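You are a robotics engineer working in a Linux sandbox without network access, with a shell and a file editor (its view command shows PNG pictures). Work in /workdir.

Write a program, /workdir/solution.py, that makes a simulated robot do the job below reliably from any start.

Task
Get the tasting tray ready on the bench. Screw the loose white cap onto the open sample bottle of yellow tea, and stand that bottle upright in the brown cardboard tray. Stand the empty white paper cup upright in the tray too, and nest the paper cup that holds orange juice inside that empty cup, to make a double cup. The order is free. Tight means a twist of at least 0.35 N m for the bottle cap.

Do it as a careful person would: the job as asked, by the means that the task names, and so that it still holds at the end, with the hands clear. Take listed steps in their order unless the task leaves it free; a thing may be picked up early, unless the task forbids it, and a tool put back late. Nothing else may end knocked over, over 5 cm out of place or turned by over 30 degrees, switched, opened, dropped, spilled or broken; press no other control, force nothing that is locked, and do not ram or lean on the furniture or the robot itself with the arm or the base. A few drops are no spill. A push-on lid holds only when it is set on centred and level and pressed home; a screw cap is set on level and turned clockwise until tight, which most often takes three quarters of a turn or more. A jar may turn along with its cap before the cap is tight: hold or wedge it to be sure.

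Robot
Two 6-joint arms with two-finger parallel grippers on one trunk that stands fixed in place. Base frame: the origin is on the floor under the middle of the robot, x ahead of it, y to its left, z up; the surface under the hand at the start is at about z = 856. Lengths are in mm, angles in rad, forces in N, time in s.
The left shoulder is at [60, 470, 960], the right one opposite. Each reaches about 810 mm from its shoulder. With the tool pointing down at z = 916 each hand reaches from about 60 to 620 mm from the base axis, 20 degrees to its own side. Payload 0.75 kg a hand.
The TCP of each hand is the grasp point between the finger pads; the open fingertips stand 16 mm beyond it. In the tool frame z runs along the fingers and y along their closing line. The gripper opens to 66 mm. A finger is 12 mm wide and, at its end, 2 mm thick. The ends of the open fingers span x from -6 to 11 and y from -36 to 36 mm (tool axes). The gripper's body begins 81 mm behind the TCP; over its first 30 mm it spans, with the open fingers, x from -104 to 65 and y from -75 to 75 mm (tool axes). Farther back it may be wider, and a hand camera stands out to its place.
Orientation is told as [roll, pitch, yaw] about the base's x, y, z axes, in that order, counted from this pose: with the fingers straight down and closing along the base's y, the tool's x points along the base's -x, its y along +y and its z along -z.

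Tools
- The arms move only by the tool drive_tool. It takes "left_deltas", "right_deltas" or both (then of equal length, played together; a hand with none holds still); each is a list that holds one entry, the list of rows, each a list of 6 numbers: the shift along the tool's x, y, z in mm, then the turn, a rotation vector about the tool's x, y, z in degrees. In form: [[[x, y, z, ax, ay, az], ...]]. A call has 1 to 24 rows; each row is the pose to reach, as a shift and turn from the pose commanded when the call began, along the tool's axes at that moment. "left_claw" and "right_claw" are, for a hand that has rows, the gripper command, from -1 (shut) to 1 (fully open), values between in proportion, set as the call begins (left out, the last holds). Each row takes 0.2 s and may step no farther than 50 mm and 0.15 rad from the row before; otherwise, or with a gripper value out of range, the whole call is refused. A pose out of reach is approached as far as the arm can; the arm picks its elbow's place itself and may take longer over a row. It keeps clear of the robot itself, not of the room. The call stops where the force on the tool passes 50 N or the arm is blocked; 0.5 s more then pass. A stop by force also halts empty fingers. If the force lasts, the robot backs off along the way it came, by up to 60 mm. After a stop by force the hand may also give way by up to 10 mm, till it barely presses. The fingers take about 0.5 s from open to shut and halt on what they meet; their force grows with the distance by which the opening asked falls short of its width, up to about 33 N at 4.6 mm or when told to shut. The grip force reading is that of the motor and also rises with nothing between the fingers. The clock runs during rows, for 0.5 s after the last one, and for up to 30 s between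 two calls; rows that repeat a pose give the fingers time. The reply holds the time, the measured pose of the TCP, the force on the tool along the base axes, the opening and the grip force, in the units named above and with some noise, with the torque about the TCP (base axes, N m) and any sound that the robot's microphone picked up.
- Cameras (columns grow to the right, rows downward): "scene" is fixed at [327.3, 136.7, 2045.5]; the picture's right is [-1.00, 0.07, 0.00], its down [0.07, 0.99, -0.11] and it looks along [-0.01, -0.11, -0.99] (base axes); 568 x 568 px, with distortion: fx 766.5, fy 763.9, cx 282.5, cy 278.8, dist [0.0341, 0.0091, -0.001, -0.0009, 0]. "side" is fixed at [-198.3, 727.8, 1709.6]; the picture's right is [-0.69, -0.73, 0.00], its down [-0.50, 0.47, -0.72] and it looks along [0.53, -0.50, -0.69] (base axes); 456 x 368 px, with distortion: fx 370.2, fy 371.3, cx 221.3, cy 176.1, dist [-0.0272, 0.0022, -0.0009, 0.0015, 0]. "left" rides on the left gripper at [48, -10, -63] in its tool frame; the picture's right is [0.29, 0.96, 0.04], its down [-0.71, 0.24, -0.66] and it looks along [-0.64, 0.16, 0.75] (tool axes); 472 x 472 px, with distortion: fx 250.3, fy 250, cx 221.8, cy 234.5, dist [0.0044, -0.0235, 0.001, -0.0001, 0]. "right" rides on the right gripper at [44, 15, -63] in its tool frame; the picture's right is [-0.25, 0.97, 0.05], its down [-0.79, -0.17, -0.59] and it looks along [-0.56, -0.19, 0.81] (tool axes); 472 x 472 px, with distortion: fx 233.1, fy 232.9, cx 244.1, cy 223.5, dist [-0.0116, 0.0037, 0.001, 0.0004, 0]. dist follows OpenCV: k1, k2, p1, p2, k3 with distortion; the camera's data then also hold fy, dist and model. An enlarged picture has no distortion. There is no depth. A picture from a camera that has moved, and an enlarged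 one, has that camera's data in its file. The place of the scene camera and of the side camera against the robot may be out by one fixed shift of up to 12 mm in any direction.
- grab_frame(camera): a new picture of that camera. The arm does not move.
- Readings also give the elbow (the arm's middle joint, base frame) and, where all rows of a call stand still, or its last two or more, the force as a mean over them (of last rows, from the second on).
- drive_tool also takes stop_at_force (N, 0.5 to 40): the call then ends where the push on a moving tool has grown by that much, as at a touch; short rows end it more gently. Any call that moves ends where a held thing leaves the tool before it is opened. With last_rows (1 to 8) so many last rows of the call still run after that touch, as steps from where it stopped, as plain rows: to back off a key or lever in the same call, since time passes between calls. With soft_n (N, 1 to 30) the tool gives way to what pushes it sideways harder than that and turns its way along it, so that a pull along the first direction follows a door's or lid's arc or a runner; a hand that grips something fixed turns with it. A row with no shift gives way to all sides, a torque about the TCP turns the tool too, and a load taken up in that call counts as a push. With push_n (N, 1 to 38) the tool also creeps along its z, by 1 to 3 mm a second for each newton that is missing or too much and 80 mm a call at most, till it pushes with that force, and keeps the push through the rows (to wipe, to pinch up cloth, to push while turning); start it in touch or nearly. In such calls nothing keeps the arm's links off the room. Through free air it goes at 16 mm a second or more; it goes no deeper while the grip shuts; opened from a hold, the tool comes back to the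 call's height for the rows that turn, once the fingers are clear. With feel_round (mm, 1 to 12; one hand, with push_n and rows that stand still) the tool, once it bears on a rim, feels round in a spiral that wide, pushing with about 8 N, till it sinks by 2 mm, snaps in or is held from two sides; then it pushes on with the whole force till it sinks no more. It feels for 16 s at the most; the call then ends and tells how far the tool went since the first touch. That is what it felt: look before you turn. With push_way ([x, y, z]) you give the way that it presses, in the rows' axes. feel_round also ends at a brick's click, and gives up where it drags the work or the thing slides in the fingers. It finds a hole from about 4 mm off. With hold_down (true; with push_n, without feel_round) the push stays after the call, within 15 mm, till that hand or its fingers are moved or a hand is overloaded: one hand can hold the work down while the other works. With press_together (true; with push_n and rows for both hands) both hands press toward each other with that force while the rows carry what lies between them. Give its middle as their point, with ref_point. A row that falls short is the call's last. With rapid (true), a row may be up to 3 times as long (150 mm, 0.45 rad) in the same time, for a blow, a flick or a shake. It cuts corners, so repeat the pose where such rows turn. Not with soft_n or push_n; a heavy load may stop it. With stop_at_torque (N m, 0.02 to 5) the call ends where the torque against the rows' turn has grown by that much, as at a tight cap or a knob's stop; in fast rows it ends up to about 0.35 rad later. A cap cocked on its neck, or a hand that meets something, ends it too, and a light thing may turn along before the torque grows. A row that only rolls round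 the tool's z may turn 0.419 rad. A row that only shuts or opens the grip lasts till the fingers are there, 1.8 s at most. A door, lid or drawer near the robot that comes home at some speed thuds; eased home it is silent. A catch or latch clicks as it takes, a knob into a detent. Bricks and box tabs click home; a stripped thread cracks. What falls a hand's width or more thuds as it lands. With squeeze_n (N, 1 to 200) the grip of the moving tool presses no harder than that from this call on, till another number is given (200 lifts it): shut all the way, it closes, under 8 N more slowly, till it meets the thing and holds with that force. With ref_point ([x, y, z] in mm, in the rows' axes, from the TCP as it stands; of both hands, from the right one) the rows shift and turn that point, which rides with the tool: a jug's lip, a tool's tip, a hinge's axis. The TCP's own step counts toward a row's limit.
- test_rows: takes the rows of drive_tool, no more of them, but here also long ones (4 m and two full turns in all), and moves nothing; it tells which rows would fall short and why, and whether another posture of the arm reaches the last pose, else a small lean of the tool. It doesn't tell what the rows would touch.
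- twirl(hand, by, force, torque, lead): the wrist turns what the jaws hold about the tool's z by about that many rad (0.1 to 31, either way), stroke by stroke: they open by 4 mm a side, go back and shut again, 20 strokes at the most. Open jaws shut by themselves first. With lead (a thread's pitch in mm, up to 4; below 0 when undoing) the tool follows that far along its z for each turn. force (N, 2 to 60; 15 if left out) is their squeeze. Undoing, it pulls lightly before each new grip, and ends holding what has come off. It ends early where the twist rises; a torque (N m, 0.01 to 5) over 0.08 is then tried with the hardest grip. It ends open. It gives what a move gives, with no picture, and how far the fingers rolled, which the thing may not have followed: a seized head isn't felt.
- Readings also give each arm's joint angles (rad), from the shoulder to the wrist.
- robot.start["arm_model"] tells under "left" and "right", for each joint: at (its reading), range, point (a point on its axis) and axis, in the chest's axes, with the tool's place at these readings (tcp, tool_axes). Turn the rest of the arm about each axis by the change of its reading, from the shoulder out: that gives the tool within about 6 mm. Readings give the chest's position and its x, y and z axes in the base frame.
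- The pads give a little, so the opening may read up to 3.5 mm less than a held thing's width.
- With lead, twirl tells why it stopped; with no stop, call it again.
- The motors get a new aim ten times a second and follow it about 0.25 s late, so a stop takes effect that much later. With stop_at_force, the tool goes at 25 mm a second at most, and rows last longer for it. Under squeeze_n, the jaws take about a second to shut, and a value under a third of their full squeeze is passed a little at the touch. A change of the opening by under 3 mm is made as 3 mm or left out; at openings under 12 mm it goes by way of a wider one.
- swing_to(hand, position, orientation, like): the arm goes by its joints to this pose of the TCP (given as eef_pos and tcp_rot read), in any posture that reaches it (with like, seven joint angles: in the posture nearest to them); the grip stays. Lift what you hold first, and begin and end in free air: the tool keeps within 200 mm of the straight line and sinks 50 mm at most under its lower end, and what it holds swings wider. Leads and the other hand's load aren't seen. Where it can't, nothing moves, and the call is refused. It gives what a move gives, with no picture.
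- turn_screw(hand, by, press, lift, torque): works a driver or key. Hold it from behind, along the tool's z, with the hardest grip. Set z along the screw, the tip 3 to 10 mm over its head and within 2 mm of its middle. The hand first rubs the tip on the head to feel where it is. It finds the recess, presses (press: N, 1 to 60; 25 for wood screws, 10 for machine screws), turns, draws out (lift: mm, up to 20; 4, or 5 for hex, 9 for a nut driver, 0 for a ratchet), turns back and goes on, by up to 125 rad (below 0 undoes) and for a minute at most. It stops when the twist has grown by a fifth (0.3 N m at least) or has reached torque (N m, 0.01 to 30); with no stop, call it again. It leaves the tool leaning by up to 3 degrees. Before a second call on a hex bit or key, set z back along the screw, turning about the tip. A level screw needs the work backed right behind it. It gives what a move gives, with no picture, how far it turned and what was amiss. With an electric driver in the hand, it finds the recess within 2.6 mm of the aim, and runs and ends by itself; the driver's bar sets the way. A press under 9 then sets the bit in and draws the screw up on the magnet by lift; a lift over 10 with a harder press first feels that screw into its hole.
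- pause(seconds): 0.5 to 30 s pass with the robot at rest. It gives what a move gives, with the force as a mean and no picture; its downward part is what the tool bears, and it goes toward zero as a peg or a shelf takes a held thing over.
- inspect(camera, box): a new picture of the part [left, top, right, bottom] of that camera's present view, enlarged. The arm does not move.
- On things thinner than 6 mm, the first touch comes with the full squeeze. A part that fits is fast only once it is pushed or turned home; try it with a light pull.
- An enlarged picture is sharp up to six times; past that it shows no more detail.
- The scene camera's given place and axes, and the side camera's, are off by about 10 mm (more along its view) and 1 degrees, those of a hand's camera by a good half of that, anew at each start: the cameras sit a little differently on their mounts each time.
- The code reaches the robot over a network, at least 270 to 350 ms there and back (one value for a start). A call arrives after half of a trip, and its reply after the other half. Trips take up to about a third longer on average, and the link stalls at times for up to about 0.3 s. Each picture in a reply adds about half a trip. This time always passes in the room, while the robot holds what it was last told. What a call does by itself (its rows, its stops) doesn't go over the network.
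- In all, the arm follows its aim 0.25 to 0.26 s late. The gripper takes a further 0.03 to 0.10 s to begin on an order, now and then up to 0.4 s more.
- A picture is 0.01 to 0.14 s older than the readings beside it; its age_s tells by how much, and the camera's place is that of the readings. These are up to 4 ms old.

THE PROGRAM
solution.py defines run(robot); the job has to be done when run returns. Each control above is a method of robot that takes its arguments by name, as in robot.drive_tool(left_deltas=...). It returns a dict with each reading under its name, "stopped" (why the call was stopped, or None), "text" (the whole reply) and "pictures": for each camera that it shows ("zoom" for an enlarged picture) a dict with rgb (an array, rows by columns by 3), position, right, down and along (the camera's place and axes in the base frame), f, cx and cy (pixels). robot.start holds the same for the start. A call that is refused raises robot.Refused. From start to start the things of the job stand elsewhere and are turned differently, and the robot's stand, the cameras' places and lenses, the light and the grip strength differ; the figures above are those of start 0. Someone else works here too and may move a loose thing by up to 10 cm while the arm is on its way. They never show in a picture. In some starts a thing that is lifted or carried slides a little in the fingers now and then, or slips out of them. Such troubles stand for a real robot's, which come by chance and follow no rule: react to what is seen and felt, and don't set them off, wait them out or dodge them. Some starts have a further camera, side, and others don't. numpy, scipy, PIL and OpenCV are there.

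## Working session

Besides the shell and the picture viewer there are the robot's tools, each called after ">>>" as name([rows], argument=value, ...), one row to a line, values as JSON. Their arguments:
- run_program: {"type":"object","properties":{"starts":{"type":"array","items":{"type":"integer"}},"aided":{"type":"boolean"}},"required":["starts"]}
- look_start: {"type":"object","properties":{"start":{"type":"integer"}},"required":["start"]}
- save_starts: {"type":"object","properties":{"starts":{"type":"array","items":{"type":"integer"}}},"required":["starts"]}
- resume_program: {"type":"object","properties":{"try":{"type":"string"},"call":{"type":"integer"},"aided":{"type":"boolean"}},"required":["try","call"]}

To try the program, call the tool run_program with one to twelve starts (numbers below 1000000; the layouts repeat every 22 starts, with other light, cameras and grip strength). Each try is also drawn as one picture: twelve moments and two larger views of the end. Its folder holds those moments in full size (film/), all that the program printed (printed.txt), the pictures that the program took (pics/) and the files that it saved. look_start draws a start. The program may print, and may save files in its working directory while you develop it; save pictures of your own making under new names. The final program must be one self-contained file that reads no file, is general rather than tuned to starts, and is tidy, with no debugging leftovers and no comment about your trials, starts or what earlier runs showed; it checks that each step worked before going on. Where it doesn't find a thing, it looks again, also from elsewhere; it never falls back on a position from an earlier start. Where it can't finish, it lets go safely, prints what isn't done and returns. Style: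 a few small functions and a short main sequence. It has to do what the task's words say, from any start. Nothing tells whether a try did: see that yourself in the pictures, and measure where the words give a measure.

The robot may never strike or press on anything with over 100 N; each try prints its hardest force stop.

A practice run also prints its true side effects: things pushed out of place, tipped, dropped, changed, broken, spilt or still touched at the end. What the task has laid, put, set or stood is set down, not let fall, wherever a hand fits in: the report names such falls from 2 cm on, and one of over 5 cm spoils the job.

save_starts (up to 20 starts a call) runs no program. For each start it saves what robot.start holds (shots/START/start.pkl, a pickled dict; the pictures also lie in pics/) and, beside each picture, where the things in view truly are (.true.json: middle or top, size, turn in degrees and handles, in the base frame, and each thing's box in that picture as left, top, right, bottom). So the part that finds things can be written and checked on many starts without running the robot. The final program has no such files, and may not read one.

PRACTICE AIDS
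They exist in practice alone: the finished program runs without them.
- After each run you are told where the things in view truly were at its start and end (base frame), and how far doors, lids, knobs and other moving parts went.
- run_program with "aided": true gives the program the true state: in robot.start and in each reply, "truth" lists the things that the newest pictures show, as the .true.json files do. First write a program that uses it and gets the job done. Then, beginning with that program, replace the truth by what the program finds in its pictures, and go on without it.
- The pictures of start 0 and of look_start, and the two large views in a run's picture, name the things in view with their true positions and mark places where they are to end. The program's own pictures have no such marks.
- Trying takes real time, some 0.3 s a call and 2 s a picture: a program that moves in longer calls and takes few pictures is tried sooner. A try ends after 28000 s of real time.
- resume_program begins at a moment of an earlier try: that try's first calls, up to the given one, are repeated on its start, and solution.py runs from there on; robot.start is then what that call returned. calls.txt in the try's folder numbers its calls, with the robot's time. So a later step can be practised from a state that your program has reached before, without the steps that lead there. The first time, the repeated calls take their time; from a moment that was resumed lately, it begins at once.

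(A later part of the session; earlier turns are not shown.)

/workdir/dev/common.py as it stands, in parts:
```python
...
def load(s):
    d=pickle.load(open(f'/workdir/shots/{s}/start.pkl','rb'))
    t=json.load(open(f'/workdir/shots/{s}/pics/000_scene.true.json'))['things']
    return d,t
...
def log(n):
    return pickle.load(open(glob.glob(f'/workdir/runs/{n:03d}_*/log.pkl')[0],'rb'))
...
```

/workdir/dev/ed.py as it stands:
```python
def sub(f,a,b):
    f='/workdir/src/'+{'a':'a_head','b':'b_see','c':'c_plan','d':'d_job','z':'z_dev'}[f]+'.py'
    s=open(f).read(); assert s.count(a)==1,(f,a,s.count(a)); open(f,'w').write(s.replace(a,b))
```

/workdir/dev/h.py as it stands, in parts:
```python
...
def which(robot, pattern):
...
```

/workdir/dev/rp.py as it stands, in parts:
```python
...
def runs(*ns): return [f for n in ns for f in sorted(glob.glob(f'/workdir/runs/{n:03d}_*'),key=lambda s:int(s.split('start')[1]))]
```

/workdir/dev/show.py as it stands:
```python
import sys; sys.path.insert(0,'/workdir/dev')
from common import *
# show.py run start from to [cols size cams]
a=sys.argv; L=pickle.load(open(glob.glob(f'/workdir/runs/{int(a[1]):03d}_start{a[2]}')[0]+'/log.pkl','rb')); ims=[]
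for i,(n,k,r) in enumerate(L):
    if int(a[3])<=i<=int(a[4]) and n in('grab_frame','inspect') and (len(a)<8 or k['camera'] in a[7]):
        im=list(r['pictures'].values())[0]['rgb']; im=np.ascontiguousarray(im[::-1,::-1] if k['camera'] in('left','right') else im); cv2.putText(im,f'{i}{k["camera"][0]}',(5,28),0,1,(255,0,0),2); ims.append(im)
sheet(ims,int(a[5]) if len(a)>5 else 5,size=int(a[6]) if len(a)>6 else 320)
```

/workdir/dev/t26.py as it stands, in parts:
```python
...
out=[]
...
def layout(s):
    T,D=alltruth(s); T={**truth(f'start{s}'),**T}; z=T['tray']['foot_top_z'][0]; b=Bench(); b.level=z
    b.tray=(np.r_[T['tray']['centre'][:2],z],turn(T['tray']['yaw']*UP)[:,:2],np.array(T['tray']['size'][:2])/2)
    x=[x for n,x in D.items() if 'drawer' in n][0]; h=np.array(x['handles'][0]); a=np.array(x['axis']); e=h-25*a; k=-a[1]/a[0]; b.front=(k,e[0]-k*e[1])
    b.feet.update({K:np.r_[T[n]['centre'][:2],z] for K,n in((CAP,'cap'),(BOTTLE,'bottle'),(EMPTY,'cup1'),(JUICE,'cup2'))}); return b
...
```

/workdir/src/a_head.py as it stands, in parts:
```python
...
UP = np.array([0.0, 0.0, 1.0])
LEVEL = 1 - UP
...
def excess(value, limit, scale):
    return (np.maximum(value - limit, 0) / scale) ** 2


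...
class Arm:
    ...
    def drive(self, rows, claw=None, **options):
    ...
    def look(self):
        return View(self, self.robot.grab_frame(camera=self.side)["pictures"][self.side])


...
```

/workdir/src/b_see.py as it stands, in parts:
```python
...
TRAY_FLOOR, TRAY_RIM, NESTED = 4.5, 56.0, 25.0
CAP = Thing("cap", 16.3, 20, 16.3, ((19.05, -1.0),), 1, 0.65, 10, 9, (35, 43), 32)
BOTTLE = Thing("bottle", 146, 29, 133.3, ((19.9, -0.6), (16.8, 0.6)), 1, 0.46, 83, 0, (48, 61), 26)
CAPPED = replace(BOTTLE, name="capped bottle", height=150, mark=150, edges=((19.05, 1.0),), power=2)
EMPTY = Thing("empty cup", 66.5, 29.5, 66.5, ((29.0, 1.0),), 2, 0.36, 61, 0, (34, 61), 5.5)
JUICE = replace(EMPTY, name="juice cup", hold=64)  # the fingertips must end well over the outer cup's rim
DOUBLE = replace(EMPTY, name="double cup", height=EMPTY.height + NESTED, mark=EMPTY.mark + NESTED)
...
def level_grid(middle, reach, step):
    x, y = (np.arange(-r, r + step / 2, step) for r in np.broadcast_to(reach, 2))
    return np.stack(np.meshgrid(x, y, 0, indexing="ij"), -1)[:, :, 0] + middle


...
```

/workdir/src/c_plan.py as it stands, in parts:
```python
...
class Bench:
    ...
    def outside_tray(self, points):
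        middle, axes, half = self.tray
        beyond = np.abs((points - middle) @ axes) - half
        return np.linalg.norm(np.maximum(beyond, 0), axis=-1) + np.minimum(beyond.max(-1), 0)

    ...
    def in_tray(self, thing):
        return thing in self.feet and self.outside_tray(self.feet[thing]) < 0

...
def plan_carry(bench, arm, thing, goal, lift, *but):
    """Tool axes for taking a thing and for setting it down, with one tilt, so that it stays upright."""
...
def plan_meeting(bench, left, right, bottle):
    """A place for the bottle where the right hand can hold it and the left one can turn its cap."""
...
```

```bash
cd /workdir && cat dev/tr.sh; sh dev/tr.sh 51 122 76 104 | grep -v "# move\|# nudge" | cut -c1-170; grep -n "T cup" runs/051_start122/trace.txt | tail -8; grep -n "heard" runs/051_start122/trace.txt | cut -c1-60
```

```text
# tr.sh run start from to
awk -v a=$3 -v b=${4:-9999} '/^[0-9]/{n=$1} n>=a&&n<=b' /workdir/runs/$(printf %03d $1)_start$2/trace.txt | sed 's/drive_tool //; s/  */ /g; s/\[ /[/g; s/ \]/]/g; s/grab_frame camera=/pic /; s/, / /g'
76 133.6 right 2x[-8.1 1.9 -5.4 -0.1 -0.5 -0.] -> [478.7 -206.9 931.8] F[-12.6 -8.5 -1.4] Tz0.01 w66.0 g0.1
77 134.8 right 2x[7.7 0.6 4.8 -0. 0.6 -0.] -> [476.2 -208.4 926.6] F[2.4 1.8 4.9] Tz0.02 w66.0 g0.1
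78 136.1 right 2x[-7. 0.2 -4.8 0. -0.4 0.] -> [477.2 -207.1 930.3] F[-10.7 -7.6 -1.4] Tz-0.04 w66.0 g0.0
79 pic right
80 139.4 squeeze_n=5.5 right 4x[0. 0. 0. 0. 0. 0.] right_claw=-1.0 -> [478.1 -205.5 932.3] F[-1.2 -1.6 3.0] Tz0.01 w49.2 g2.2
81 pic right
 T cup [475 -208 901] yaw -82.0 tilt 0 foot 867.0
 # offset [3.3 -1.1 2.1]
82 141.6 right 4x[-22. -0.5 -42. 0. -2.1 0.] -> [478.0 -205.5 956.4] F[0.5 1.4 -9.9] Tz-0.02 w47.3 g3.2
83 pic right
 T cup [474 -208 925] yaw -82.0 tilt 0 foot 891.0
 # == travel
 # way 0.0 0
84 145.2 right 11x[-36.3 142.8 -63.8 -9.4 -0.2 -21.7] -> [404.0 -83.6 1048.4] F[-10.0 -13.5 -7.7] Tz-0.04 w47.3 g3.7
85 pic right
 T cup [402 -86 1017] yaw -59.0 tilt 3 foot 982.0
86 146.9 right 2x[11.9 -2.4 22.4 -1.1 2.5 0.8] -> [405.2 -83.2 1028.3] F[-0.6 1.2 6.1] Tz-0.02 w47.3 g3.5
87 pic right
 T cup [403 -86 997] yaw -59.0 tilt 1 foot 963.0
 # find empty cup [376.6 -11.8 935.5] vote 0.87 views 1
88 150.0 right 8x[-42.9 67.1 12.3 -0.2 -0.2 -0.] -> [378.0 -12.9 1027.8] F[-11.3 -17.5 -8.3] Tz0.06 w47.3 g3.0
 # == lower
89 151.2 right 2x[-0.5 3.8 -14.3 0. -2.1 0.2] -> [374.0 -10.3 1023.8] F[12.5 17.7 4.8] Tz0.02 w47.3 g3.8
90 152.5 right 2x[-2. -3.6 -4.8 0.1 0. 0.] -> [373.3 -11.7 1024.6] F[5.9 9.8 -4.6] Tz-0.03 w47.3 g4.3
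91 154.0 right 3x[8.4 0.1 16. -0.3 -0.4 0.2] -> [372.7 -12.3 1010.4] F[11.7 19.6 3.5] Tz-0.02 w47.3 g3.7
92 157.0 right 11x[19. -0.8 49.1 0.3 2. -0.1] -> [375.9 -10.1 981.6] F[0.3 2.3 5.6] Tz0.0 w47.3 g3.9
93 158.3 right 2x[5. 3.3 1.4 -0.1 1.2 -0.2] -> [373.9 -11.7 977.1] F[1.8 -0.1 2.3] Tz0.02 w47.3 g3.2
94 164.1 pause seconds=5
95 166.2 right 6x[1.8 0. 7.8 0.1 -1. -0.1] -> [372.8 -11.1 970.0] F[2.0 1.2 5.5] Tz0.01 w47.3 g4.1
96 167.6 right 3x[1.6 0.1 3.6 -0. -0.3 -0.1] -> [372.2 -11.9 963.5] F[3.0 4.3 5.6] Tz-0.02 w47.3 g3.5
97 174.5 pause seconds=6
98 pic right
 T cup [371 -17 905] yaw -148.0 tilt 0 foot 871.0
 T cup [369 -15 932] yaw -59.0 tilt 1 foot 899.0
99 176.7 right 1x[0. 0. 0. 0. 0. 0.] right_claw=1.0 -> [372.2 -11.9 963.3] F[-0.3 -1.7 -0.2] Tz0.03 w66.0 g0.1
100 178.9 right 7x[-35.5 -4.6 -70.3 0.1 -2.5 0.3] -> [375.8 -9.4 1016.9] F[1.5 2.2 -8.5] Tz0.0 w66.0 g0.0
101 pic right
 T cup [372 -16 905] yaw -147.0 tilt 0 foot 871.0
 T cup [371 -16 930] yaw -61.0 tilt 0 foot 896.0
 # find double cup [376.6 -14.8 960.5] vote 0.83 views 1
 # == clear_hands
102 180.6 left 1x[0. 0. 0. 0. 0. 0.] left_claw=1.0 -> [255.0 371.7 1124.4] F[7.4 -1.7 8.1] Tz-0.03 w66.0 g0.0
103 181.7 right 1x[0. 0. 0. 0. 0. 0.] right_claw=1.0 -> [375.8 -9.3 1017.1] F[1.3 2.0 -8.4] Tz-0.02 w66.0 g0.1
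 # == travel
 # way 0.0 0
104 185.5 right 15x[286.5 -114.1 -214.1 5.5 25.8 28.3] -> [278.6 -364.4 1099.0] F[11.4 6.0 5.2] Tz-0.06 w66.0 g0.1
164:   T cup [402, -86, 1017] yaw -59.0 tilt 3 foot 982.0
168:   T cup [403, -86, 997] yaw -59.0 tilt 1 foot 963.0
192:   T cup [371, -17, 905] yaw -148.0 tilt 0 foot 871.0
193:   T cup [369, -15, 932] yaw -59.0 tilt 1 foot 899.0
198:   T cup [372, -16, 905] yaw -147.0 tilt 0 foot 871.0
199:   T cup [371, -16, 930] yaw -61.0 tilt 0 foot 896.0
508:   T cup [394, -6, 896] yaw 106.0 tilt 82 foot 856.0
509:   T cup [418, -12, 899] yaw -107.0 tilt 82 foot 859.0
```

View /workdir/runs/051_start122/film.png

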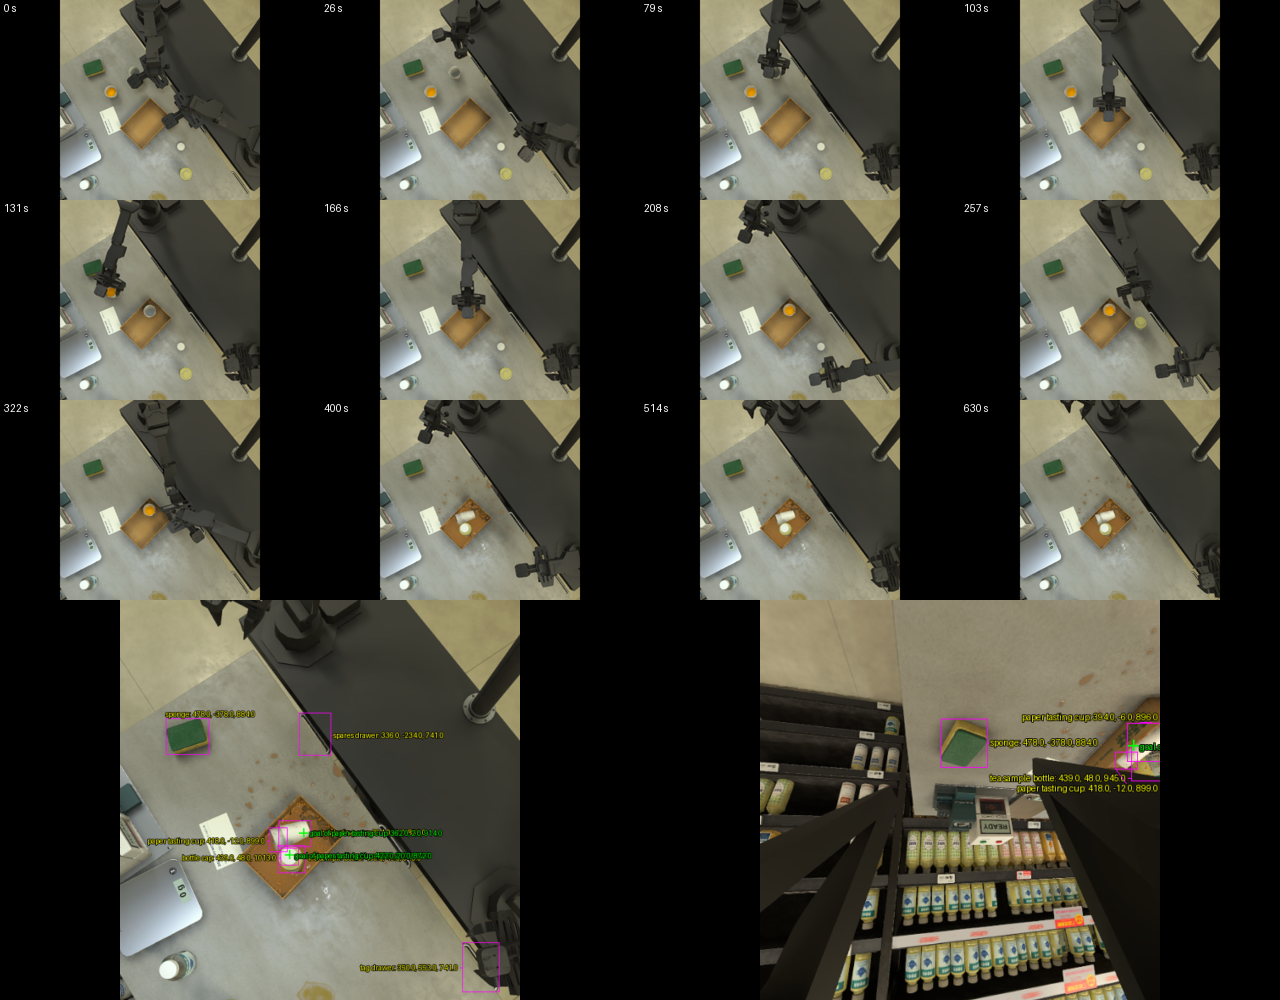

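```bash
cd /workdir && sh dev/tr.sh 51 122 195 231 | grep -v "# move\|# nudge" | cut -c1-150; python dev/show.py 51 122 196 231 5 340
```

```text
195 336.1 left 20x[-240.8 32.7 -44.2 -4.2 -6.1 107.1] -> [276.4 367.5 1100.8] F[10.6 -6.6 4.9] Tz0.02 w65.6 g0.0
196 337.4 left 2x[-5.3 -10.9 1.4 5.2 2.4 0.3] -> [272.7 359.5 1101.5] F[-8.6 2.3 -9.2] Tz0.07 w65.6 g0.0
197 338.6 right 1x[0. 0. 0. 0. 0. 0.] right_claw=1.0 -> [289.0 123.9 952.2] F[-0.2 1.7 -0.2] Tz-0.09 w66.0 g0.0
 # == leave_bottle
198 340.7 right 6x[-69.6 -1. -5.5 -0.1 -2.2 0.1] -> [289.4 125.9 1001.9] F[1.5 0.0 -9.5] Tz0.04 w66.0 g0.1
199 343.8 right 11x[-43.8 -0.3 -115.4 -0.2 0.7 -0.4] -> [250.2 25.0 1069.6] F[5.5 14.2 -5.2] Tz0.05 w66.0 g0.1
200 346.8 swing_to hand=right position=[300. -150. 1104.5] orientation=[-0. -0.3 0.9] like=[1.2 0.1 0. 2.1 -0. -0. -0.] -> [301.2 -147.3 1085.8] F[0.4
 # == travel
 # way 0.0 0
201 349.5 right 9x[171.8 -109.5 -70.4 4.1 18. 25.6] -> [280.3 -360.1 1106.6] F[10.6 6.3 6.0] Tz-0.02 w66.0 g0.0
202 350.7 right 2x[0.7 1.3 5.6 1.3 0.5 -0.4] -> [278.5 -361.7 1100.3] F[10.9 4.8 7.1] Tz0.08 w66.0 g0.1
 # plan capped bottle [(np.float64(0.3) 25)]
 # == pick capped bottle
 # == travel
 # way 0.0 0
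203 353.6 left 10x[-100.8 -217.5 53.2 7.2 -22. 31.4] -> [279.6 120.6 1055.1] F[-5.8 11.2 -5.5] Tz0.02 w65.6 g0.1
204 354.9 left 2x[0.4 8.5 -13.9 -0.9 -2.4 -1.7] -> [284.8 123.0 1059.5] F[8.4 -14.3 5.1] Tz-0.04 w65.6 g0.0
205 pic left
 T bottle [286 116 941] yaw 99.0 tilt 0 foot 867.0
 T cap [286 116 1009] yaw -8.0 tilt 0 foot 1001.0
 # find capped bottle [290.6 116.3 1014.5] vote 0.90 views 1
206 358.9 left 13x[28.2 6.1 81.4 -0. 1.6 -0.2] -> [289.5 120.2 987.3] F[-0.5 -0.3 6.2] Tz-0.05 w65.6 g0.1
207 360.4 left 3x[8. -0. 15.4 -0.4 0.2 -0.2] -> [288.1 121.2 969.9] F[0.9 -0.4 6.6] Tz0.02 w65.6 g0.1
208 361.8 left 3x[4.9 2. 12.9 -0.4 0.2 -0.5] -> [290.3 121.5 956.0] F[1.0 0.8 6.8] Tz-0.03 w65.6 g0.1
209 363.3 left 3x[3.5 0.3 7.3 0.5 -0. -0.] -> [289.5 119.7 946.8] F[-0.5 -1.2 6.9] Tz-0.06 w65.6 g0.1
210 364.5 left 2x[-4.1 0.4 -4.7 0. 0.4 0.] -> [288.5 121.2 947.9] F[-6.6 8.4 -3.9] Tz0.03 w65.6 g0.1
211 365.8 left 2x[4.1 1.5 3.3 -0. 0.2 -0.] -> [290.1 122.5 946.9] F[-0.3 -1.3 4.4] Tz-0.05 w65.6 g0.1
212 367.1 left 2x[-5.7 -3.2 -3.8 0. -0.5 0.2] -> [289.5 120.4 948.9] F[-5.3 8.4 -3.6] Tz0.02 w65.6 g0.0
213 368.3 left 2x[7.3 2.8 3.5 -0.1 1. -0.2] -> [289.5 122.1 947.4] F[0.5 -3.0 3.1] Tz-0.02 w65.6 g0.0
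214 pic left
215 370.7 squeeze_n=26 left 4x[0. 0. 0. 0. 0. 0.] left_claw=-1.0 -> [288.8 122.0 947.2] F[1.2 -0.4 5.8] Tz-0.02 w55.8 g24.7
 # offset [-1.4 0.3 -0.4]
216 pic left
 T bottle [287 117 941] yaw 98.0 tilt 0 foot 867.0
 T cap [287 117 1009] yaw -9.0 tilt 0 foot 1001.0
217 372.9 left 4x[-21.6 -3.3 -42.1 0.1 -2.2 0.] -> [289.6 123.6 972.3] F[1.6 -2.9 -13.0] Tz0.04 w55.8 g24.4
218 pic left
 T bottle [289 118 966] yaw 98.0 tilt 1 foot 892.0
 T cap [289 117 1034] yaw -9.0 tilt 1 foot 1026.0
 # alike 0.99
 # == travel
 # way 65.0 0
219 376.1 left 9x[-23.8 -4.1 -60.3 0. 0. 0.] -> [291.2 122.5 1037.9] F[3.0 -2.0 -11.9] Tz0.03 w55.8 g25.7
220 pic left
 T bottle [291 117 1031] yaw 99.0 tilt 1 foot 958.0
 T cap [291 116 1100] yaw -8.0 tilt 1 foot 1091.0
 # alike 0.98
221 379.6 left 11x[-132.4 74. 61.9 -2.8 -0.7 -7.6] -> [437.9 54.8 1042.7] F[-16.8 15.6 -10.9] Tz0.06 w55.8 g24.9
222 pic left
 T bottle [438 48 1036] yaw 107.0 tilt 1 foot 962.0
 T cap [437 50 1105] yaw 1.0 tilt 1 foot 1096.0
223 382.2 left 6x[21.6 1.9 37.3 -0.2 -1.8 1.] -> [435.2 53.8 988.2] F[13.5 -13.0 1.1] Tz-0.06 w55.8 g24.2
 # == lower
224 383.7 left 3x[12.3 8.5 33.7 -0.2 2.3 -1.] -> [440.0 55.8 970.3] F[0.7 -1.4 4.1] Tz0.01 w55.8 g24.4
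225 384.9 left 2x[5.4 -1.6 9.7 -0.3 -0.3 -0.] -> [439.0 57.4 958.5] F[1.4 -1.2 3.3] Tz-0.05 w55.8 g24.8
226 386.2 left 2x[1.2 -0.4 5.1 -0.2 -0.7 -0.1] -> [438.1 55.4 953.9] F[0.5 -0.9 4.9] Tz-0.06 w55.8 g24.6
227 pic left
 T bottle [437 49 947] yaw 107.0 tilt 2 foot 873.0
 T cap [435 51 1015] yaw 1.0 tilt 2 foot 1006.0
228 388.0 left 1x[0. 0. 0. 0. 0. 0.] left_claw=1.0 -> [438.8 54.4 953.0] F[4.2 -5.5 4.8] Tz-0.04 w65.8 g0.1
229 392.0 left 16x[-63. -6. -133. -0. -1.7 -0.1] -> [441.7 56.3 1099.8] F[-16.1 16.9 -11.9] Tz0.0 w65.8 g0.0
230 pic left
 T bottle [439 48 945] yaw 107.0 tilt 0 foot 871.0
 T cup [394 -6 896] yaw 106.0 tilt 82 foot 856.0
 T cup [418 -12 899] yaw -107.0 tilt 82 foot 859.0
 T cap [439 48 1013] yaw 0.0 tilt 0 foot 1005.0
 # find capped bottle [441.3 49.6 1019.] vote 0.88 views 1
 # == clear_hands
231 393.7 left 1x[0. 0. 0. 0. 0. 0.] left_claw=1.0 -> [441.7 56.3 1099.8] F[-15.3 16.6 -12.1] Tz-0.01 w65.8 g0.0
 # == travel
 # way 0.0 0
```

View /workdir/dev/v.png

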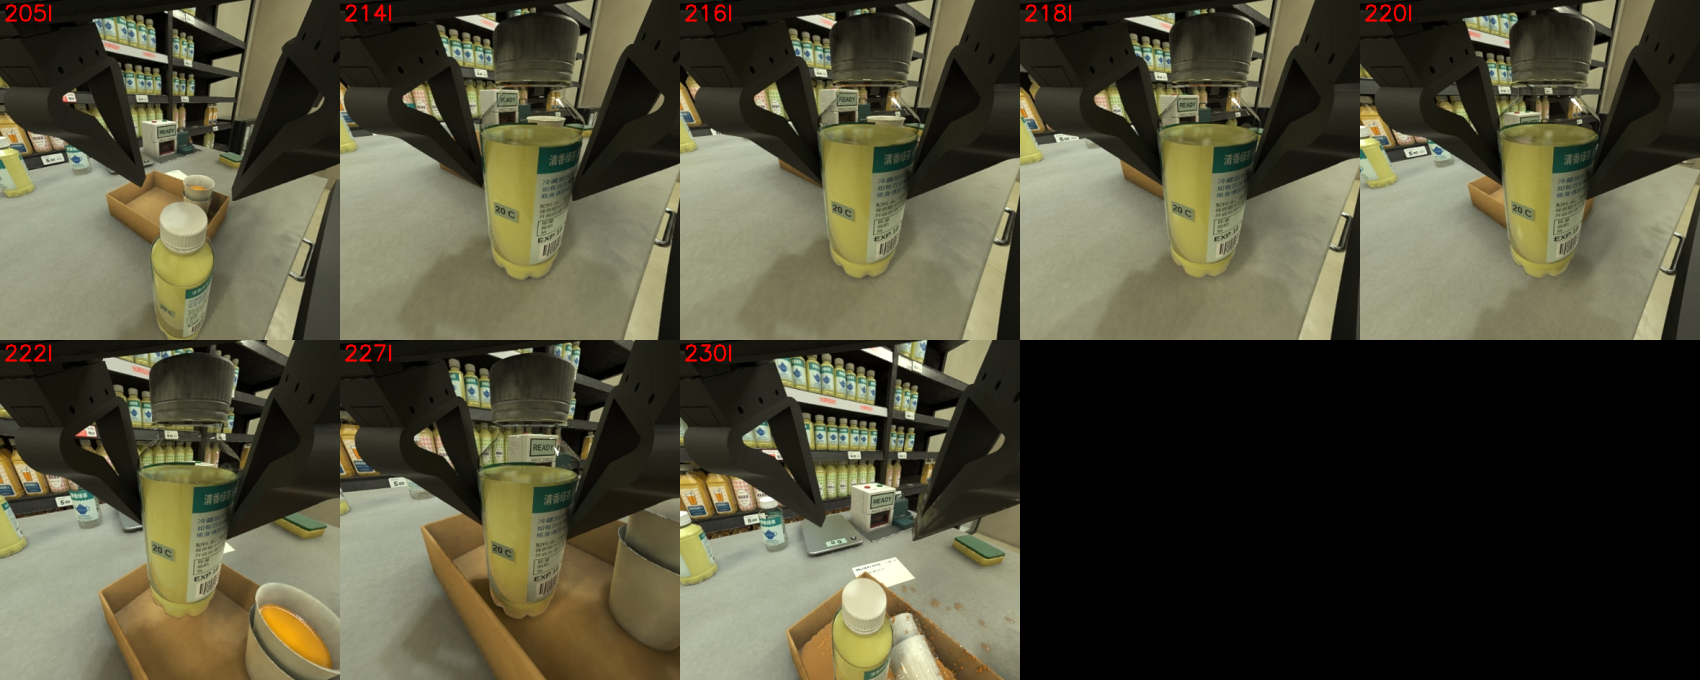

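```bash
cd /workdir/dev; cat > t56.py <<'E'
from t26 import *
def plan_tray2(bench,D,mb,mc):
    spots = level_grid(bench.tray[0] + TRAY_FLOOR * UP, 90, 4).reshape(-1, 3)
    cups,bottles=(spots[bench.outside_tray(spots) < -m] for m in(mc,mb))
    far = [np.linalg.norm((places - arm.shoulder) * LEVEL, axis=1) for places, arm in ((cups, right), (bottles, left))]
    crowded = excess(D, np.linalg.norm(cups[:, None] - bottles, axis=2), 0.5)
    cost = excess(far[0], 520, 30)[:, None] + excess(far[1], 520, 30) + crowded
    i, j = np.unravel_index(cost.argmin(), cost.shape)
    return cups[i], bottles[j]
for s in range(22):
  o=[]
  for D,mb in((90,48),(105,44),(115,44)):
    b=layout(s); out.clear(); f=dict(b.feet)
    c,bo=plan_tray2(b,D,mb,48)
    if not o: M=plan_meeting(b,left,right,BOTTLE); o.append(str(M[:2].astype(int))+out.pop().split()[-1])
    del b.feet[BOTTLE],b.feet[CAP]; b.feet[CAPPED]=M; plan_carry(b,left,CAPPED,bo,85); b.feet[CAPPED]=bo
    plan_carry(b,right,EMPTY,c,85); b.feet[EMPTY]=c; plan_carry(b,right,JUICE,c+25*UP,75,EMPTY)
    o.append(' '.join(x.split()[-2]+x.split()[-1] for x in out))
  print(s,' | '.join(o))
E
python t56.py
```

```text
0 [320 120]1.2 | 0.6/30 3.0/30 0.6/30 | 1.0/35 3.0/30 0.6/30 | 0.4/20 1.3/40 0.9/40
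1 [310 150]1.1 | 0.3/25 2.5/25 0.5/30 | 0.3/25 2.5/25 0.5/30 | 0.3/25 2.5/25 0.5/30
2 [380 200]0.8 | 0.7/35 1.2/35 1.2/40 | 0.8/35 1.3/40 1.2/40 | 0.8/35 3.2/40 1.1/40
3 [330 220]1.8 | 0.3/25 2.6/25 0.5/30 | 0.4/25 2.6/25 0.5/30 | 0.5/30 2.6/25 0.5/30
4 [270 100]1.4 | 0.5/20 3.0/30 0.7/35 | 0.5/20 3.0/30 0.7/35 | 0.7/25 3.0/30 0.7/35
5 [270  90]1.1 | 0.7/25 1.2/20 0.3/25 | 0.7/25 1.2/20 0.3/25 | 0.8/30 1.2/20 0.3/25
6 [420 180]0.7 | 0.8/35 1.0/25 1.0/30 | 1.0/35 1.1/30 0.8/30 | 1.0/35 1.2/35 0.8/30
7 [380 200]1.4 | 0.7/35 0.8/30 0.8/35 | 0.7/35 0.9/35 0.9/35 | 0.7/35 1.7/40 0.9/35
8 [410 180]1.5 | 1.0/40 1.2/35 1.2/35 | 0.9/35 1.1/35 1.0/35 | 0.9/35 1.6/35 1.0/35
9 [400 190]0.7 | 0.8/40 1.3/35 1.0/35 | 1.0/35 1.4/35 0.8/35 | 1.0/35 1.6/40 1.3/40
10 [290 140]1.3 | 0.5/30 0.5/15 0.1/15 | 0.5/30 0.5/15 0.1/15 | 0.7/35 0.5/15 0.1/15
11 [290 230]1.0 | 0.3/20 0.8/30 1.0/35 | 0.3/20 0.7/30 0.7/30 | 0.3/20 0.7/30 0.8/35
12 [270 130]1.3 | 0.4/25 1.1/20 0.3/25 | 0.5/30 1.1/20 0.3/25 | 0.5/30 1.1/20 0.3/25
13 [310 140]1.2 | 0.2/15 9.9/40 1.7/50 | 0.5/20 9.9/40 1.7/50 | 0.7/25 9.9/40 1.7/50
14 [360 140]0.9 | 0.9/40 0.3/15 0.3/15 | 0.8/40 0.3/15 0.1/15 | 0.8/40 0.5/15 0.2/15
15 [380 200]1.5 | 1.3/45 1.1/20 0.3/20 | 1.6/45 1.1/20 0.3/20 | 2.0/45 1.1/20 0.3/20
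16 [400 190]1.5 | 0.9/40 6.4/40 1.3/45 | 1.3/45 6.4/40 1.3/45 | 1.4/45 6.4/40 1.3/45
17 [330 150]1.1 | 0.2/20 1.5/40 0.9/40 | 0.2/20 1.5/40 0.8/40 | 0.2/20 1.5/40 0.9/40
18 [400 190]0.7 | 0.7/35 0.3/15 0.4/15 | 0.5/30 0.4/20 0.1/15 | 0.5/30 0.2/15 0.2/20
19 [400 180]0.8 | 1.7/50 0.6/15 0.3/15 | 1.4/45 0.6/15 0.0/15 | 1.4/45 0.5/15 0.0/15
20 [360 210]1.5 | 0.8/40 1.1/15 0.2/20 | 0.8/40 1.1/15 0.2/20 | 1.0/40 1.1/15 0.2/20
21 [310 190]1.3 | 0.2/20 5.9/35 1.0/40 | 0.5/25 5.9/35 1.0/40 | 0.5/25 5.9/35 1.0/40
```

```bash
cd /workdir/dev && python - <<'E'
from ed import sub
sub('c','((CAPPED,), 48)','((CAPPED,), 45)')
sub('c','crowded = excess(90,','crowded = excess(105,')
sub('d','''STEPS = [("the cups are not doubled in the tray", lambda bench: bench.in_tray(DOUBLE), double_cups),
         ("the cap is not tight on the bottle", lambda bench: bench.tight, close_bottle),
         ("the bottle does not stand in the tray", lambda bench: bench.in_tray(CAPPED), stand_bottle)]''',
'''STEPS = [("the cap is not tight on the bottle", lambda bench: bench.tight, close_bottle),
         ("the bottle does not stand in the tray", lambda bench: bench.in_tray(CAPPED), stand_bottle),
         ("the cups are not doubled in the tray", lambda bench: bench.in_tray(DOUBLE), double_cups)]''')
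E
cat e21.py t47.py x.sh; sh tr.sh 51 115 186 206 | grep -v "# move\|# nudge" | cut -c1-260
```

```text
def cups(arm):
    arm.look(); T=arm.robot.log[-1][2]['truth']; return sorted([x for x in T if x['name']=='paper tasting cup'],key=lambda x:x['centre'][2])
def run(robot):
    readings, bench = dict(robot.start), Bench()
    left,right=arms=[Arm(robot, side, readings) for side in ("left", "right")]
    for _ in range(3):
        if tried(look_around,bench,arms,0) and tried(double_cups,bench,left,right): break
        clear_hands(bench,arms)
    n=0
    try:
      R=right.pose()[1]
      for cycle in range(20):
        right.call('pause',seconds=2); b=cups(right)
        require(b[-1]['tilt']<15 and len(b)==2,'TIP')
        foot=locate(bench,right,DOUBLE); note('CYCLE')
        aim=grip_place(JUICE,foot+NESTED*UP,R)
        right.approach(aim,R,(22,8))
        right.grip(JUICE); right.sag=(aim-right.pose()[0])[2]; right.lift(25); right.load=JUICE
        c=cups(right)
        if c[0]['centre'][2]>b[0]['centre'][2]+8:
            note('STUCK'); lower(right,foot+NESTED*UP,R); continue
        right.lift(45); n+=1
        del bench.feet[DOUBLE]; bench.feet[EMPTY]=foot
        right.move(grip_place(JUICE, foot, R) + 95 * UP + 40 * unit(R[:, 0] * LEVEL) - 65 * R[:, 1], R,10)
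        foot = locate(bench, right, EMPTY)
        right.move(grip_place(JUICE, foot, R) + 95 * UP, R, 10)
        lower(right, foot + NESTED * UP, R, (46, 32))
        del bench.feet[EMPTY]; bench.feet[DOUBLE]=foot
    except Unfinished as e: print(e)
    print(cycle+1,'cycles',n,'full')
import sys,pickle,glob,numpy as np
# each release of the juice cup: pauses, max grip force, drop, tilts before and after
for d in sorted(glob.glob(f'/workdir/runs/{int(sys.argv[1]):03d}_start*')):
    L=pickle.load(open(d+'/log.pkl','rb')); out=[]; p=0; g=0
    def C(r): return sorted([y for y in r['truth'] if y['name']=='paper tasting cup'],key=lambda y:y['centre'][2])
    for i,(n,k,r) in enumerate(L):
        if n=='pause' and k['seconds']>5: p+=1
        if p and 'right_grip_force' in r: g=max(g,r['right_grip_force'])
        if p and k.get('right_claw')==1:
            a=C([x for m,_,x in L[:i] if m=='grab_frame'][-1]); b=[C(x) for m,_,x in L[i:i+6] if m=='grab_frame']
            if b and b[0] and a:
                b=b[0]; spin=abs((b[0]['yaw']-a[0]['yaw']+180)%360-180)
                out.append(f"{a[-1]['centre'][2]-b[-1]['centre'][2]:.0f}"+(f"t{a[-1]['tilt']}" if a[-1]['tilt']>1 else '')+(f"p{p}" if p>1 else '')+(f"g{g:.0f}" if g>6.6 else '')+(f" **{i} t{b[0]['tilt']} spin{spin:.0f}**" if b[0]['tilt']>1 or spin>12 else ''))
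            p=g=0
    print(d[-8:],' '.join(out))
# x.sh experiment.py : build a dev program
cd /workdir; cat src/[a-y]_*.py dev/h.py dev/$1 src/z_dev.py > solution.py; python -c "exec(open('solution.py').read())"
186 323.9 squeeze_n=32 left 4x[0. 0. 0. 0. 0. 0.] left_claw=-1.0 -> [309.4 221.2 1010.9] F[-3.6 3.7 0.2] Tz-0.03 w38.0 g32.8
187 pic left
 T cap [312 222 1000] yaw 51.0 tilt 0 foot 991.0
188 328.2 push_n=4 stop_at_torque=0.4 left 24x[0. 0. 0. 0. 0. 299.3] -> [308.9 216.3 1009.2] F[-1.1 -3.7 2.6] Tz-0.09 w38.0 g32.7 !! stopped in row 15 (left hand): the torque grew by the amount asked; the commanded pose is now the measured one STOP stopped in 
189 329.4 squeeze_n=4 left 2x[0. 0. 0. 0. 0. 0.] left_claw=-1.0 -> [309.0 216.3 1009.2] F[1.0 -4.1 0.9] Tz-0.09 w38.3 g5.5
190 330.7 left 1x[0. 0. 0. 0. 0. 0.] left_claw=1.0 -> [310.9 219.1 1009.2] F[-2.2 0.8 -2.0] Tz0.02 w66.0 g0.0
191 332.9 left 7x[0. 0. 0. 0. 0. -156.] -> [311.8 220.1 1009.0] F[-1.4 0.7 -2.1] Tz-0.02 w66.0 g0.1
192 334.2 left 2x[-3.1 2.2 -0.1 -0.6 -0.9 0.] -> [309.6 221.7 1009.0] F[-2.0 1.2 -2.1] Tz-0.01 w66.0 g0.0
193 336.0 squeeze_n=32 left 4x[0. 0. 0. 0. 0. 0.] left_claw=-1.0 -> [308.5 221.2 1008.9] F[4.1 -5.7 3.2] Tz-0.03 w38.0 g32.7
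194 337.3 left 2x[0. 0. 0. 0. 0. 2.5] -> [308.6 221.3 1008.8] F[2.1 -4.2 -0.6] Tz0.06 w38.0 g32.8
195 338.5 left 2x[0. 0. 0. 0. 0. 2.5] -> [308.6 221.3 1008.8] F[3.7 -4.0 0.3] Tz0.13 w38.0 g33.3
196 339.8 left 2x[0. 0. 0. 0. 0. 2.5] -> [308.7 221.4 1008.8] F[3.6 -3.1 -0.7] Tz0.11 w38.0 g33.0
197 341.0 left 2x[0. 0. 0. 0. 0. 2.5] -> [308.7 221.4 1008.8] F[3.3 -4.5 1.0] Tz0.13 w38.0 g32.7
198 342.3 left 2x[0. 0. 0. 0. 0. 2.5] -> [308.8 221.5 1008.8] F[1.7 -3.3 -0.2] Tz0.09 w38.0 g33.3
199 343.6 left 2x[0. 0. 0. 0. 0. 2.5] -> [308.7 221.4 1008.8] F[3.7 -4.9 0.3] Tz0.25 w38.0 g33.3
200 345.3 left 2x[0. 0. 0. 0. 0. 2.5] -> [308.0 220.7 1008.8] F[3.3 -6.4 1.5] Tz0.24 w38.0 g33.5
201 346.5 left 2x[0. 0. 0. 0. 0. 2.5] -> [307.5 220.0 1008.8] F[-1.9 -0.6 -0.9] Tz0.37 w38.0 g32.4
202 347.8 left 2x[0. 0. 0. 0. 0. 2.5] -> [307.3 219.9 1008.8] F[3.6 -7.7 0.7] Tz0.65 w38.0 g33.1
203 pic left
 T bottle [309 214 930] yaw 111.0 tilt 0 foot 856.0
 T cap [309 214 998] yaw -121.0 tilt 0 foot 990.0
 # == clear_hands
204 350.4 left 1x[0. 0. 0. 0. 0. 0.] left_claw=1.0 -> [307.3 219.9 1008.8] F[2.0 -1.7 1.2] Tz-0.01 w65.7 g0.1 !! left hand out of reach approached as far as the arm can: row 1 (row 1: the arm can't take that pose from this posture; short by 0.0 mm and 0.052 ra
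 # == travel
 # way 40.0 0
205 352.2 left 5x[1.9 0.9 -45. 0.6 0.5 -0.2] -> [307.9 222.0 1046.0] F[-0.9 0.4 -8.2] Tz-0.04 w65.7 g0.1
206 357.2 left 21x[-136.8 37.6 -46.8 -5.1 -3.5 112.5] -> [278.2 362.4 1090.9] F[9.9 -6.8 5.3] Tz0.04 w65.7 g0.1
```

```bash
cd /workdir/dev && cat > t57.py <<'E'
from rp import *
for run in runs(int(sys.argv[1])):
    L=pickle.load(open(run+'/log.pkl','rb')); out=[]; on=False
    for i,(n,k,r) in enumerate(L):
        if k.get('push_n')==5: on=True
        if not on: continue
        if n=='grab_frame':
            b=[x for x in r['truth'] if x['name']=='tea sample bottle']; c=[x for x in r['truth'] if x['name']=='bottle cap' and x['centre'][1]<400]
            if b and c: out.append(f"<{c[0]['yaw']:.0f}/{b[0]['yaw']:.0f}>")
            if L[i-1][1].get('left_deltas',[[[0]]])[0][-1][-1]==2.5: break
        elif 'left_deltas' in k:
            q=np.degrees(r['left_joint angles'][-1]); z=k['left_deltas'][0][-1][-1]
            if z==2.5: out.append(f"{q0-q:.1f}:{r['left_wrist_torque'][2]}")
            elif k.get('stop_at_torque')==.4: out.append(f"S{q0-q:.0f}:{r['left_wrist_torque'][2]}")
            elif k.get('squeeze_n')==32: out.append(f"g{r['left_wrist_torque'][2]}")
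            q0=q
    print(run[-3:],' '.join(out))
E
python t57.py 51
```

```text
112 <-96/49> <-96/49> S119:0.1 g0.01 <144/49> S153:-0.04 g0.03 2.2:0.06 2.3:0.11 2.6:0.09 2.0:0.23 0.7:0.79 <-7/48>
113 <-176/1> <-176/1> S119:0.09 g-0.03 <65/2> S157:-0.39 g0.06 1.5:0.42 1.9:0.44 2.6:0.46 1.3:0.71 <-98/-10>
114 <-82/164> <-82/164> S118:0.06 g0.02 <160/164> S158:-0.04 g0.01 2.3:0.05 2.5:0.08 2.2:0.11 1.5:0.38 1.4:0.75 <-8/149>
115 <171/133> <171/133> S120:-0.01 g-0.03 <51/133> S157:-0.09 g-0.03 2.1:0.06 2.2:0.13 2.7:0.11 2.4:0.13 2.6:0.09 1.8:0.25 2.8:0.24 1.7:0.37 1.1:0.65 <-121/111>
116 <-105/156> <-105/156> S120:-0.02 g-0.02 <134/156> S156:-0.12 g0.15 2.2:0.13 2.5:0.16 2.5:0.14 2.3:0.18 0.6:0.63 <-32/140>
117 <54/-179> <54/-179> S118:0.09 g-0.03 <-63/-179> S157:-0.08 g-0.02 1.8:0.12 2.3:0.09 2.7:0.16 2.2:0.17 0.4:0.62 <131/169>
118 <-122/172> <-103/176> S139:0.01 g0.02 <118/176> S135:-0.14 g0.03 1.8:0.15 2.5:0.17 2.3:0.16 2.1:0.28 0.6:0.77 <-27/164>
119 <-172/66> <-172/66> S120:0.07 g0.0 <67/66> S157:-0.16 g-0.04 1.6:0.2 2.2:0.22 2.7:0.21 2.3:0.18 1.5:0.56 <-88/60>
120 <-142/-13> <-81/-5> S183:0.1 g0.02 <97/-6> S94:-0.4 g-0.04 0.7:0.41 2.4:0.44 1.5:0.83 <-2/-19>
121 <-106/70> <-71/76> S154:0.05 g0.0 <136/76> S120:-0.53 g0.08 0.8:0.53 2.1:0.58 <13/69>
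122 <-87/110> <-87/110> S122:0.03 g-0.02 <151/110> S153:-0.37 g0.0 0.9:0.39 2.1:0.39 2.6:0.39 1.5:0.62 <-8/99>
123 <-171/-75> <-67/-70> S227:0.05 g-0.03 <65/-72> S57:-0.05 g-0.08 1.9:0.09 2.5:0.07 2.6:0.09 1.7:0.34 1.4:0.63 <9/-85>
```

```bash
cd /workdir/dev && cat > e23.py <<'E'
def run(robot):
    (left,right),bench=which(robot,'051_*')
    def go(d,n,lim):
        o=[]
        for _ in range(n):
            q=left['joint angles'][-1]; left.drive([[0,0,0,0,0,d]]*2); o.append(f"{np.degrees(q-left['joint angles'][-1]):.1f}:{left['wrist_torque'][2]}")
            if left['wrist_torque'][2]>lim: break
        print(' '.join(o))
    for lim in (.45,.6,.8,1.0):
        go(-2,9,9); go(2,20,lim)
    go(-2,10,9)
E
sh x.sh e23.py; grep -n "0. *2.5\]" ../runs/051_start116/trace.txt | tail -1 | cut -c1-30
```

```text
538:250 432.2 drive_tool left 
```

```bash
cd /workdir && grep "0. *0. *2.5\]" runs/051_start116/trace.txt | tail -1 | cut -c1-130
```

```text
175 314.5 drive_tool left 2x[0.  0.  0.  0.  0.  2.5] -> [405.3, 175.9, 1003.4] F[-12.6, 7.5, -5.0] Tz0.63 w38.0 g32.5
```

>>> resume_program(try="051_start116", call=175)

```text
start 116: the program ran to its end; ended at 432 s after 91 calls; force stops 0; side effects: tea sample is still touched; tea sample/cap is still touched; picture: runs/052_start116/film.png
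truly, at the start (base frame, mm): tea sample bottle middle [468.0, 163.0, 925.0], turned 158.0 degrees; delivery tray top [431.0, -51.0, 856.0], turned 14.0 degrees; paper tasting cup middle [306.0, -321.0, 885.0], turned -151.0 degrees; paper tasting cup middle [406.0, -323.0, 885.0], turned 122.0 degrees; bottle cap middle [340.0, 69.0, 860.0], turned -90.0 degrees; cardboard delivery tray middle [431.0, -51.0, 880.0], turned 14.0 degrees; delivery card middle [557.0, -239.0, 852.0], turned -128.0 degrees; stationery drawer middle [374.0, 45.0, 725.0], slid to 0.0 (shut 0.0, open 330.0); kitchen scale tare button middle [624.0, -178.0, 870.0], slid to -0.0 (shut 0.0, open 2.0); spares drawer middle [385.0, -349.0, 725.0], slid to 0.0 (shut 0.0, open 330.0); sponge middle [544.0, -461.0, 868.0]
truly, at the end (base frame, mm): tea sample bottle middle [407.0, 166.0, 926.0], turned 127.0 degrees; delivery tray top [431.0, -51.0, 856.0], turned 14.0 degrees; paper tasting cup middle [455.0, -74.0, 889.0], turned -92.0 degrees; paper tasting cup middle [455.0, -74.0, 913.0], turned 144.0 degrees; bottle cap middle [407.0, 168.0, 994.0], turned -30.0 degrees; cardboard delivery tray middle [431.0, -51.0, 880.0], turned 14.0 degrees; stationery drawer middle [374.0, 45.0, 725.0], slid to 0.0 (shut 0.0, open 330.0); tag drawer middle [362.0, 438.0, 725.0], slid to 0.0 (shut 0.0, open 330.0); green tea bottle middle [762.0, 295.0, 925.0], turned 99.0 degrees; bottle cap middle [762.0, 295.0, 993.0], turned 99.0 degrees; kitchen scale tare button middle [624.0, -178.0, 870.0], slid to -0.0 (shut 0.0, open 2.0); orange juice bottle middle [586.0, 561.0, 950.0], turned -98.0 degrees; bottle cap middle [586.0, 561.0, 1044.0], turned -98.0 degrees; delivery card middle [557.0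, -239.0, 852.0], turned -128.0 degrees; green tea bottle middle [822.0, 358.0, 925.0], turned 87.0 degrees
truly, parts that move: stationery drawer slides from 0 (shut) to 330 (open) mm: 0 at the start, 0 to 0 on the way, 0 at the end; kitchen scale tare button slides from 0 (shut) to 2 (open) mm: -0 at the start, -0 to -0 on the way, -0 at the end; spares drawer slides from 0 (shut) to 330 (open) mm: 0 at the start, 0 to 0 on the way, 0 at the end; tag drawer slides from 0 (shut) to 330 (open) mm: 0 at the start, 0 to 0 on the way, 0 at the end; power button slides from 0 (shut) to 3 (open) mm: -0 at the start, -0 to -0 on the way, -0 at the end; print button slides from 0 (shut) to 3 (open) mm: -0 at the start, -0 to -0 on the way, -0 at the end
-0.2:0.3 -0.5:-0.1 -2.0:-0.18 -1.7:-0.2 -2.1:-0.18 -2.1:-0.1 -2.1:-0.16 -1.8:-0.16 -2.4:-0.09
1.1:0.1 2.0:0.12 2.0:0.16 1.8:0.14 1.9:0.14 2.0:0.16 2.2:0.15 1.6:0.21 0.5:0.66
-0.3:0.24 -0.6:-0.1 -1.7:-0.14 -2.1:-0.2 -2.1:-0.15 -2.3:-0.12 -1.6:-0.09 -2.3:-0.06 -2.0:-0.09
1.0:0.1 2.1:0.11 2.0:0.17 2.0:0.17 1.8:0.15 1.9:0.2 1.9:0.19 1.9:0.19 0.5:0.63
-0.3:0.22 -0.7:-0.13 -1.8:-0.12 -2.0:-0.2 -2.2:-0.09 -2.1:-0.13 -1.6:-0.11 -2.3:-0.09 -2.2:-0.11
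1.0:0.17 2.0:0.14 1.9:0.14 1.9:0.15 1.9:0.18 2.3:0.15 1.6:0.15 2.0:0.2 0.5:0.64 0.6:1.0
0.1:0.55 -0.6:0.09 -1.4:-0.14 -1.7:-0.1 -1.8:-0.19 -2.3:-0.18 -1.8:-0.11 -2.1:-0.13 -1.7:-0.16
0.6:0.1 2.0:0.16 1.9:0.13 1.9:0.16 2.1:0.16 1.9:0.19 2.0:0.13 0.8:0.57 0.4:0.93 1.8:0.89 1.9:0.92 2.6:0.84 2.0:0.77 2.2:0.71 1.5:0.97 1.0:1.1
-0.1:0.78 -0.5:0.36 -0.6:-0.04 -1.3:-0.15 -2.3:-0.15 -1.9:-0.12 -2.0:-0.15 -1.9:-0.14 -2.2:-0.07 -1.9:-0.06
```

```bash
cd /workdir/dev && cat > e23.py <<'E'
def run(robot):
    (left,right),bench=which(robot,'051_*')
    def go(d,n,lim):
        o=[]
        for _ in range(n):
            q=left['joint angles'][-1]; left.drive([[0,0,0,0,0,d]]*2); o.append(f"{np.degrees(q-left['joint angles'][-1]):.1f}:{left['wrist_torque'][2]}")
            if left['wrist_torque'][2]>lim: break
        left.look(); T=robot.log[-1][2]['truth']
        print(' '.join(o),[x['yaw'] for x in T if x['name'] in('bottle cap','tea sample bottle') and x['centre'][1]<400],left['force'])
    go(2,4,.8)
    go(-2,9,9); go(2,20,.8)
    go(-5,16,9); go(5,14,.8); go(2,12,.8)
    go(-2,10,9)
E
sh x.sh e23.py; grep "0. *0. *2.5\]" ../runs/051_start121/trace.txt | tail -1 | cut -c1-130
```

```text
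239 398.6 drive_tool left 2x[0.  0.  0.  0.  0.  2.5] -> [296.9, 233.5, 1003.3] F[-4.5, 0.4, -0.2] Tz0.58 w38.8 g30.1
```

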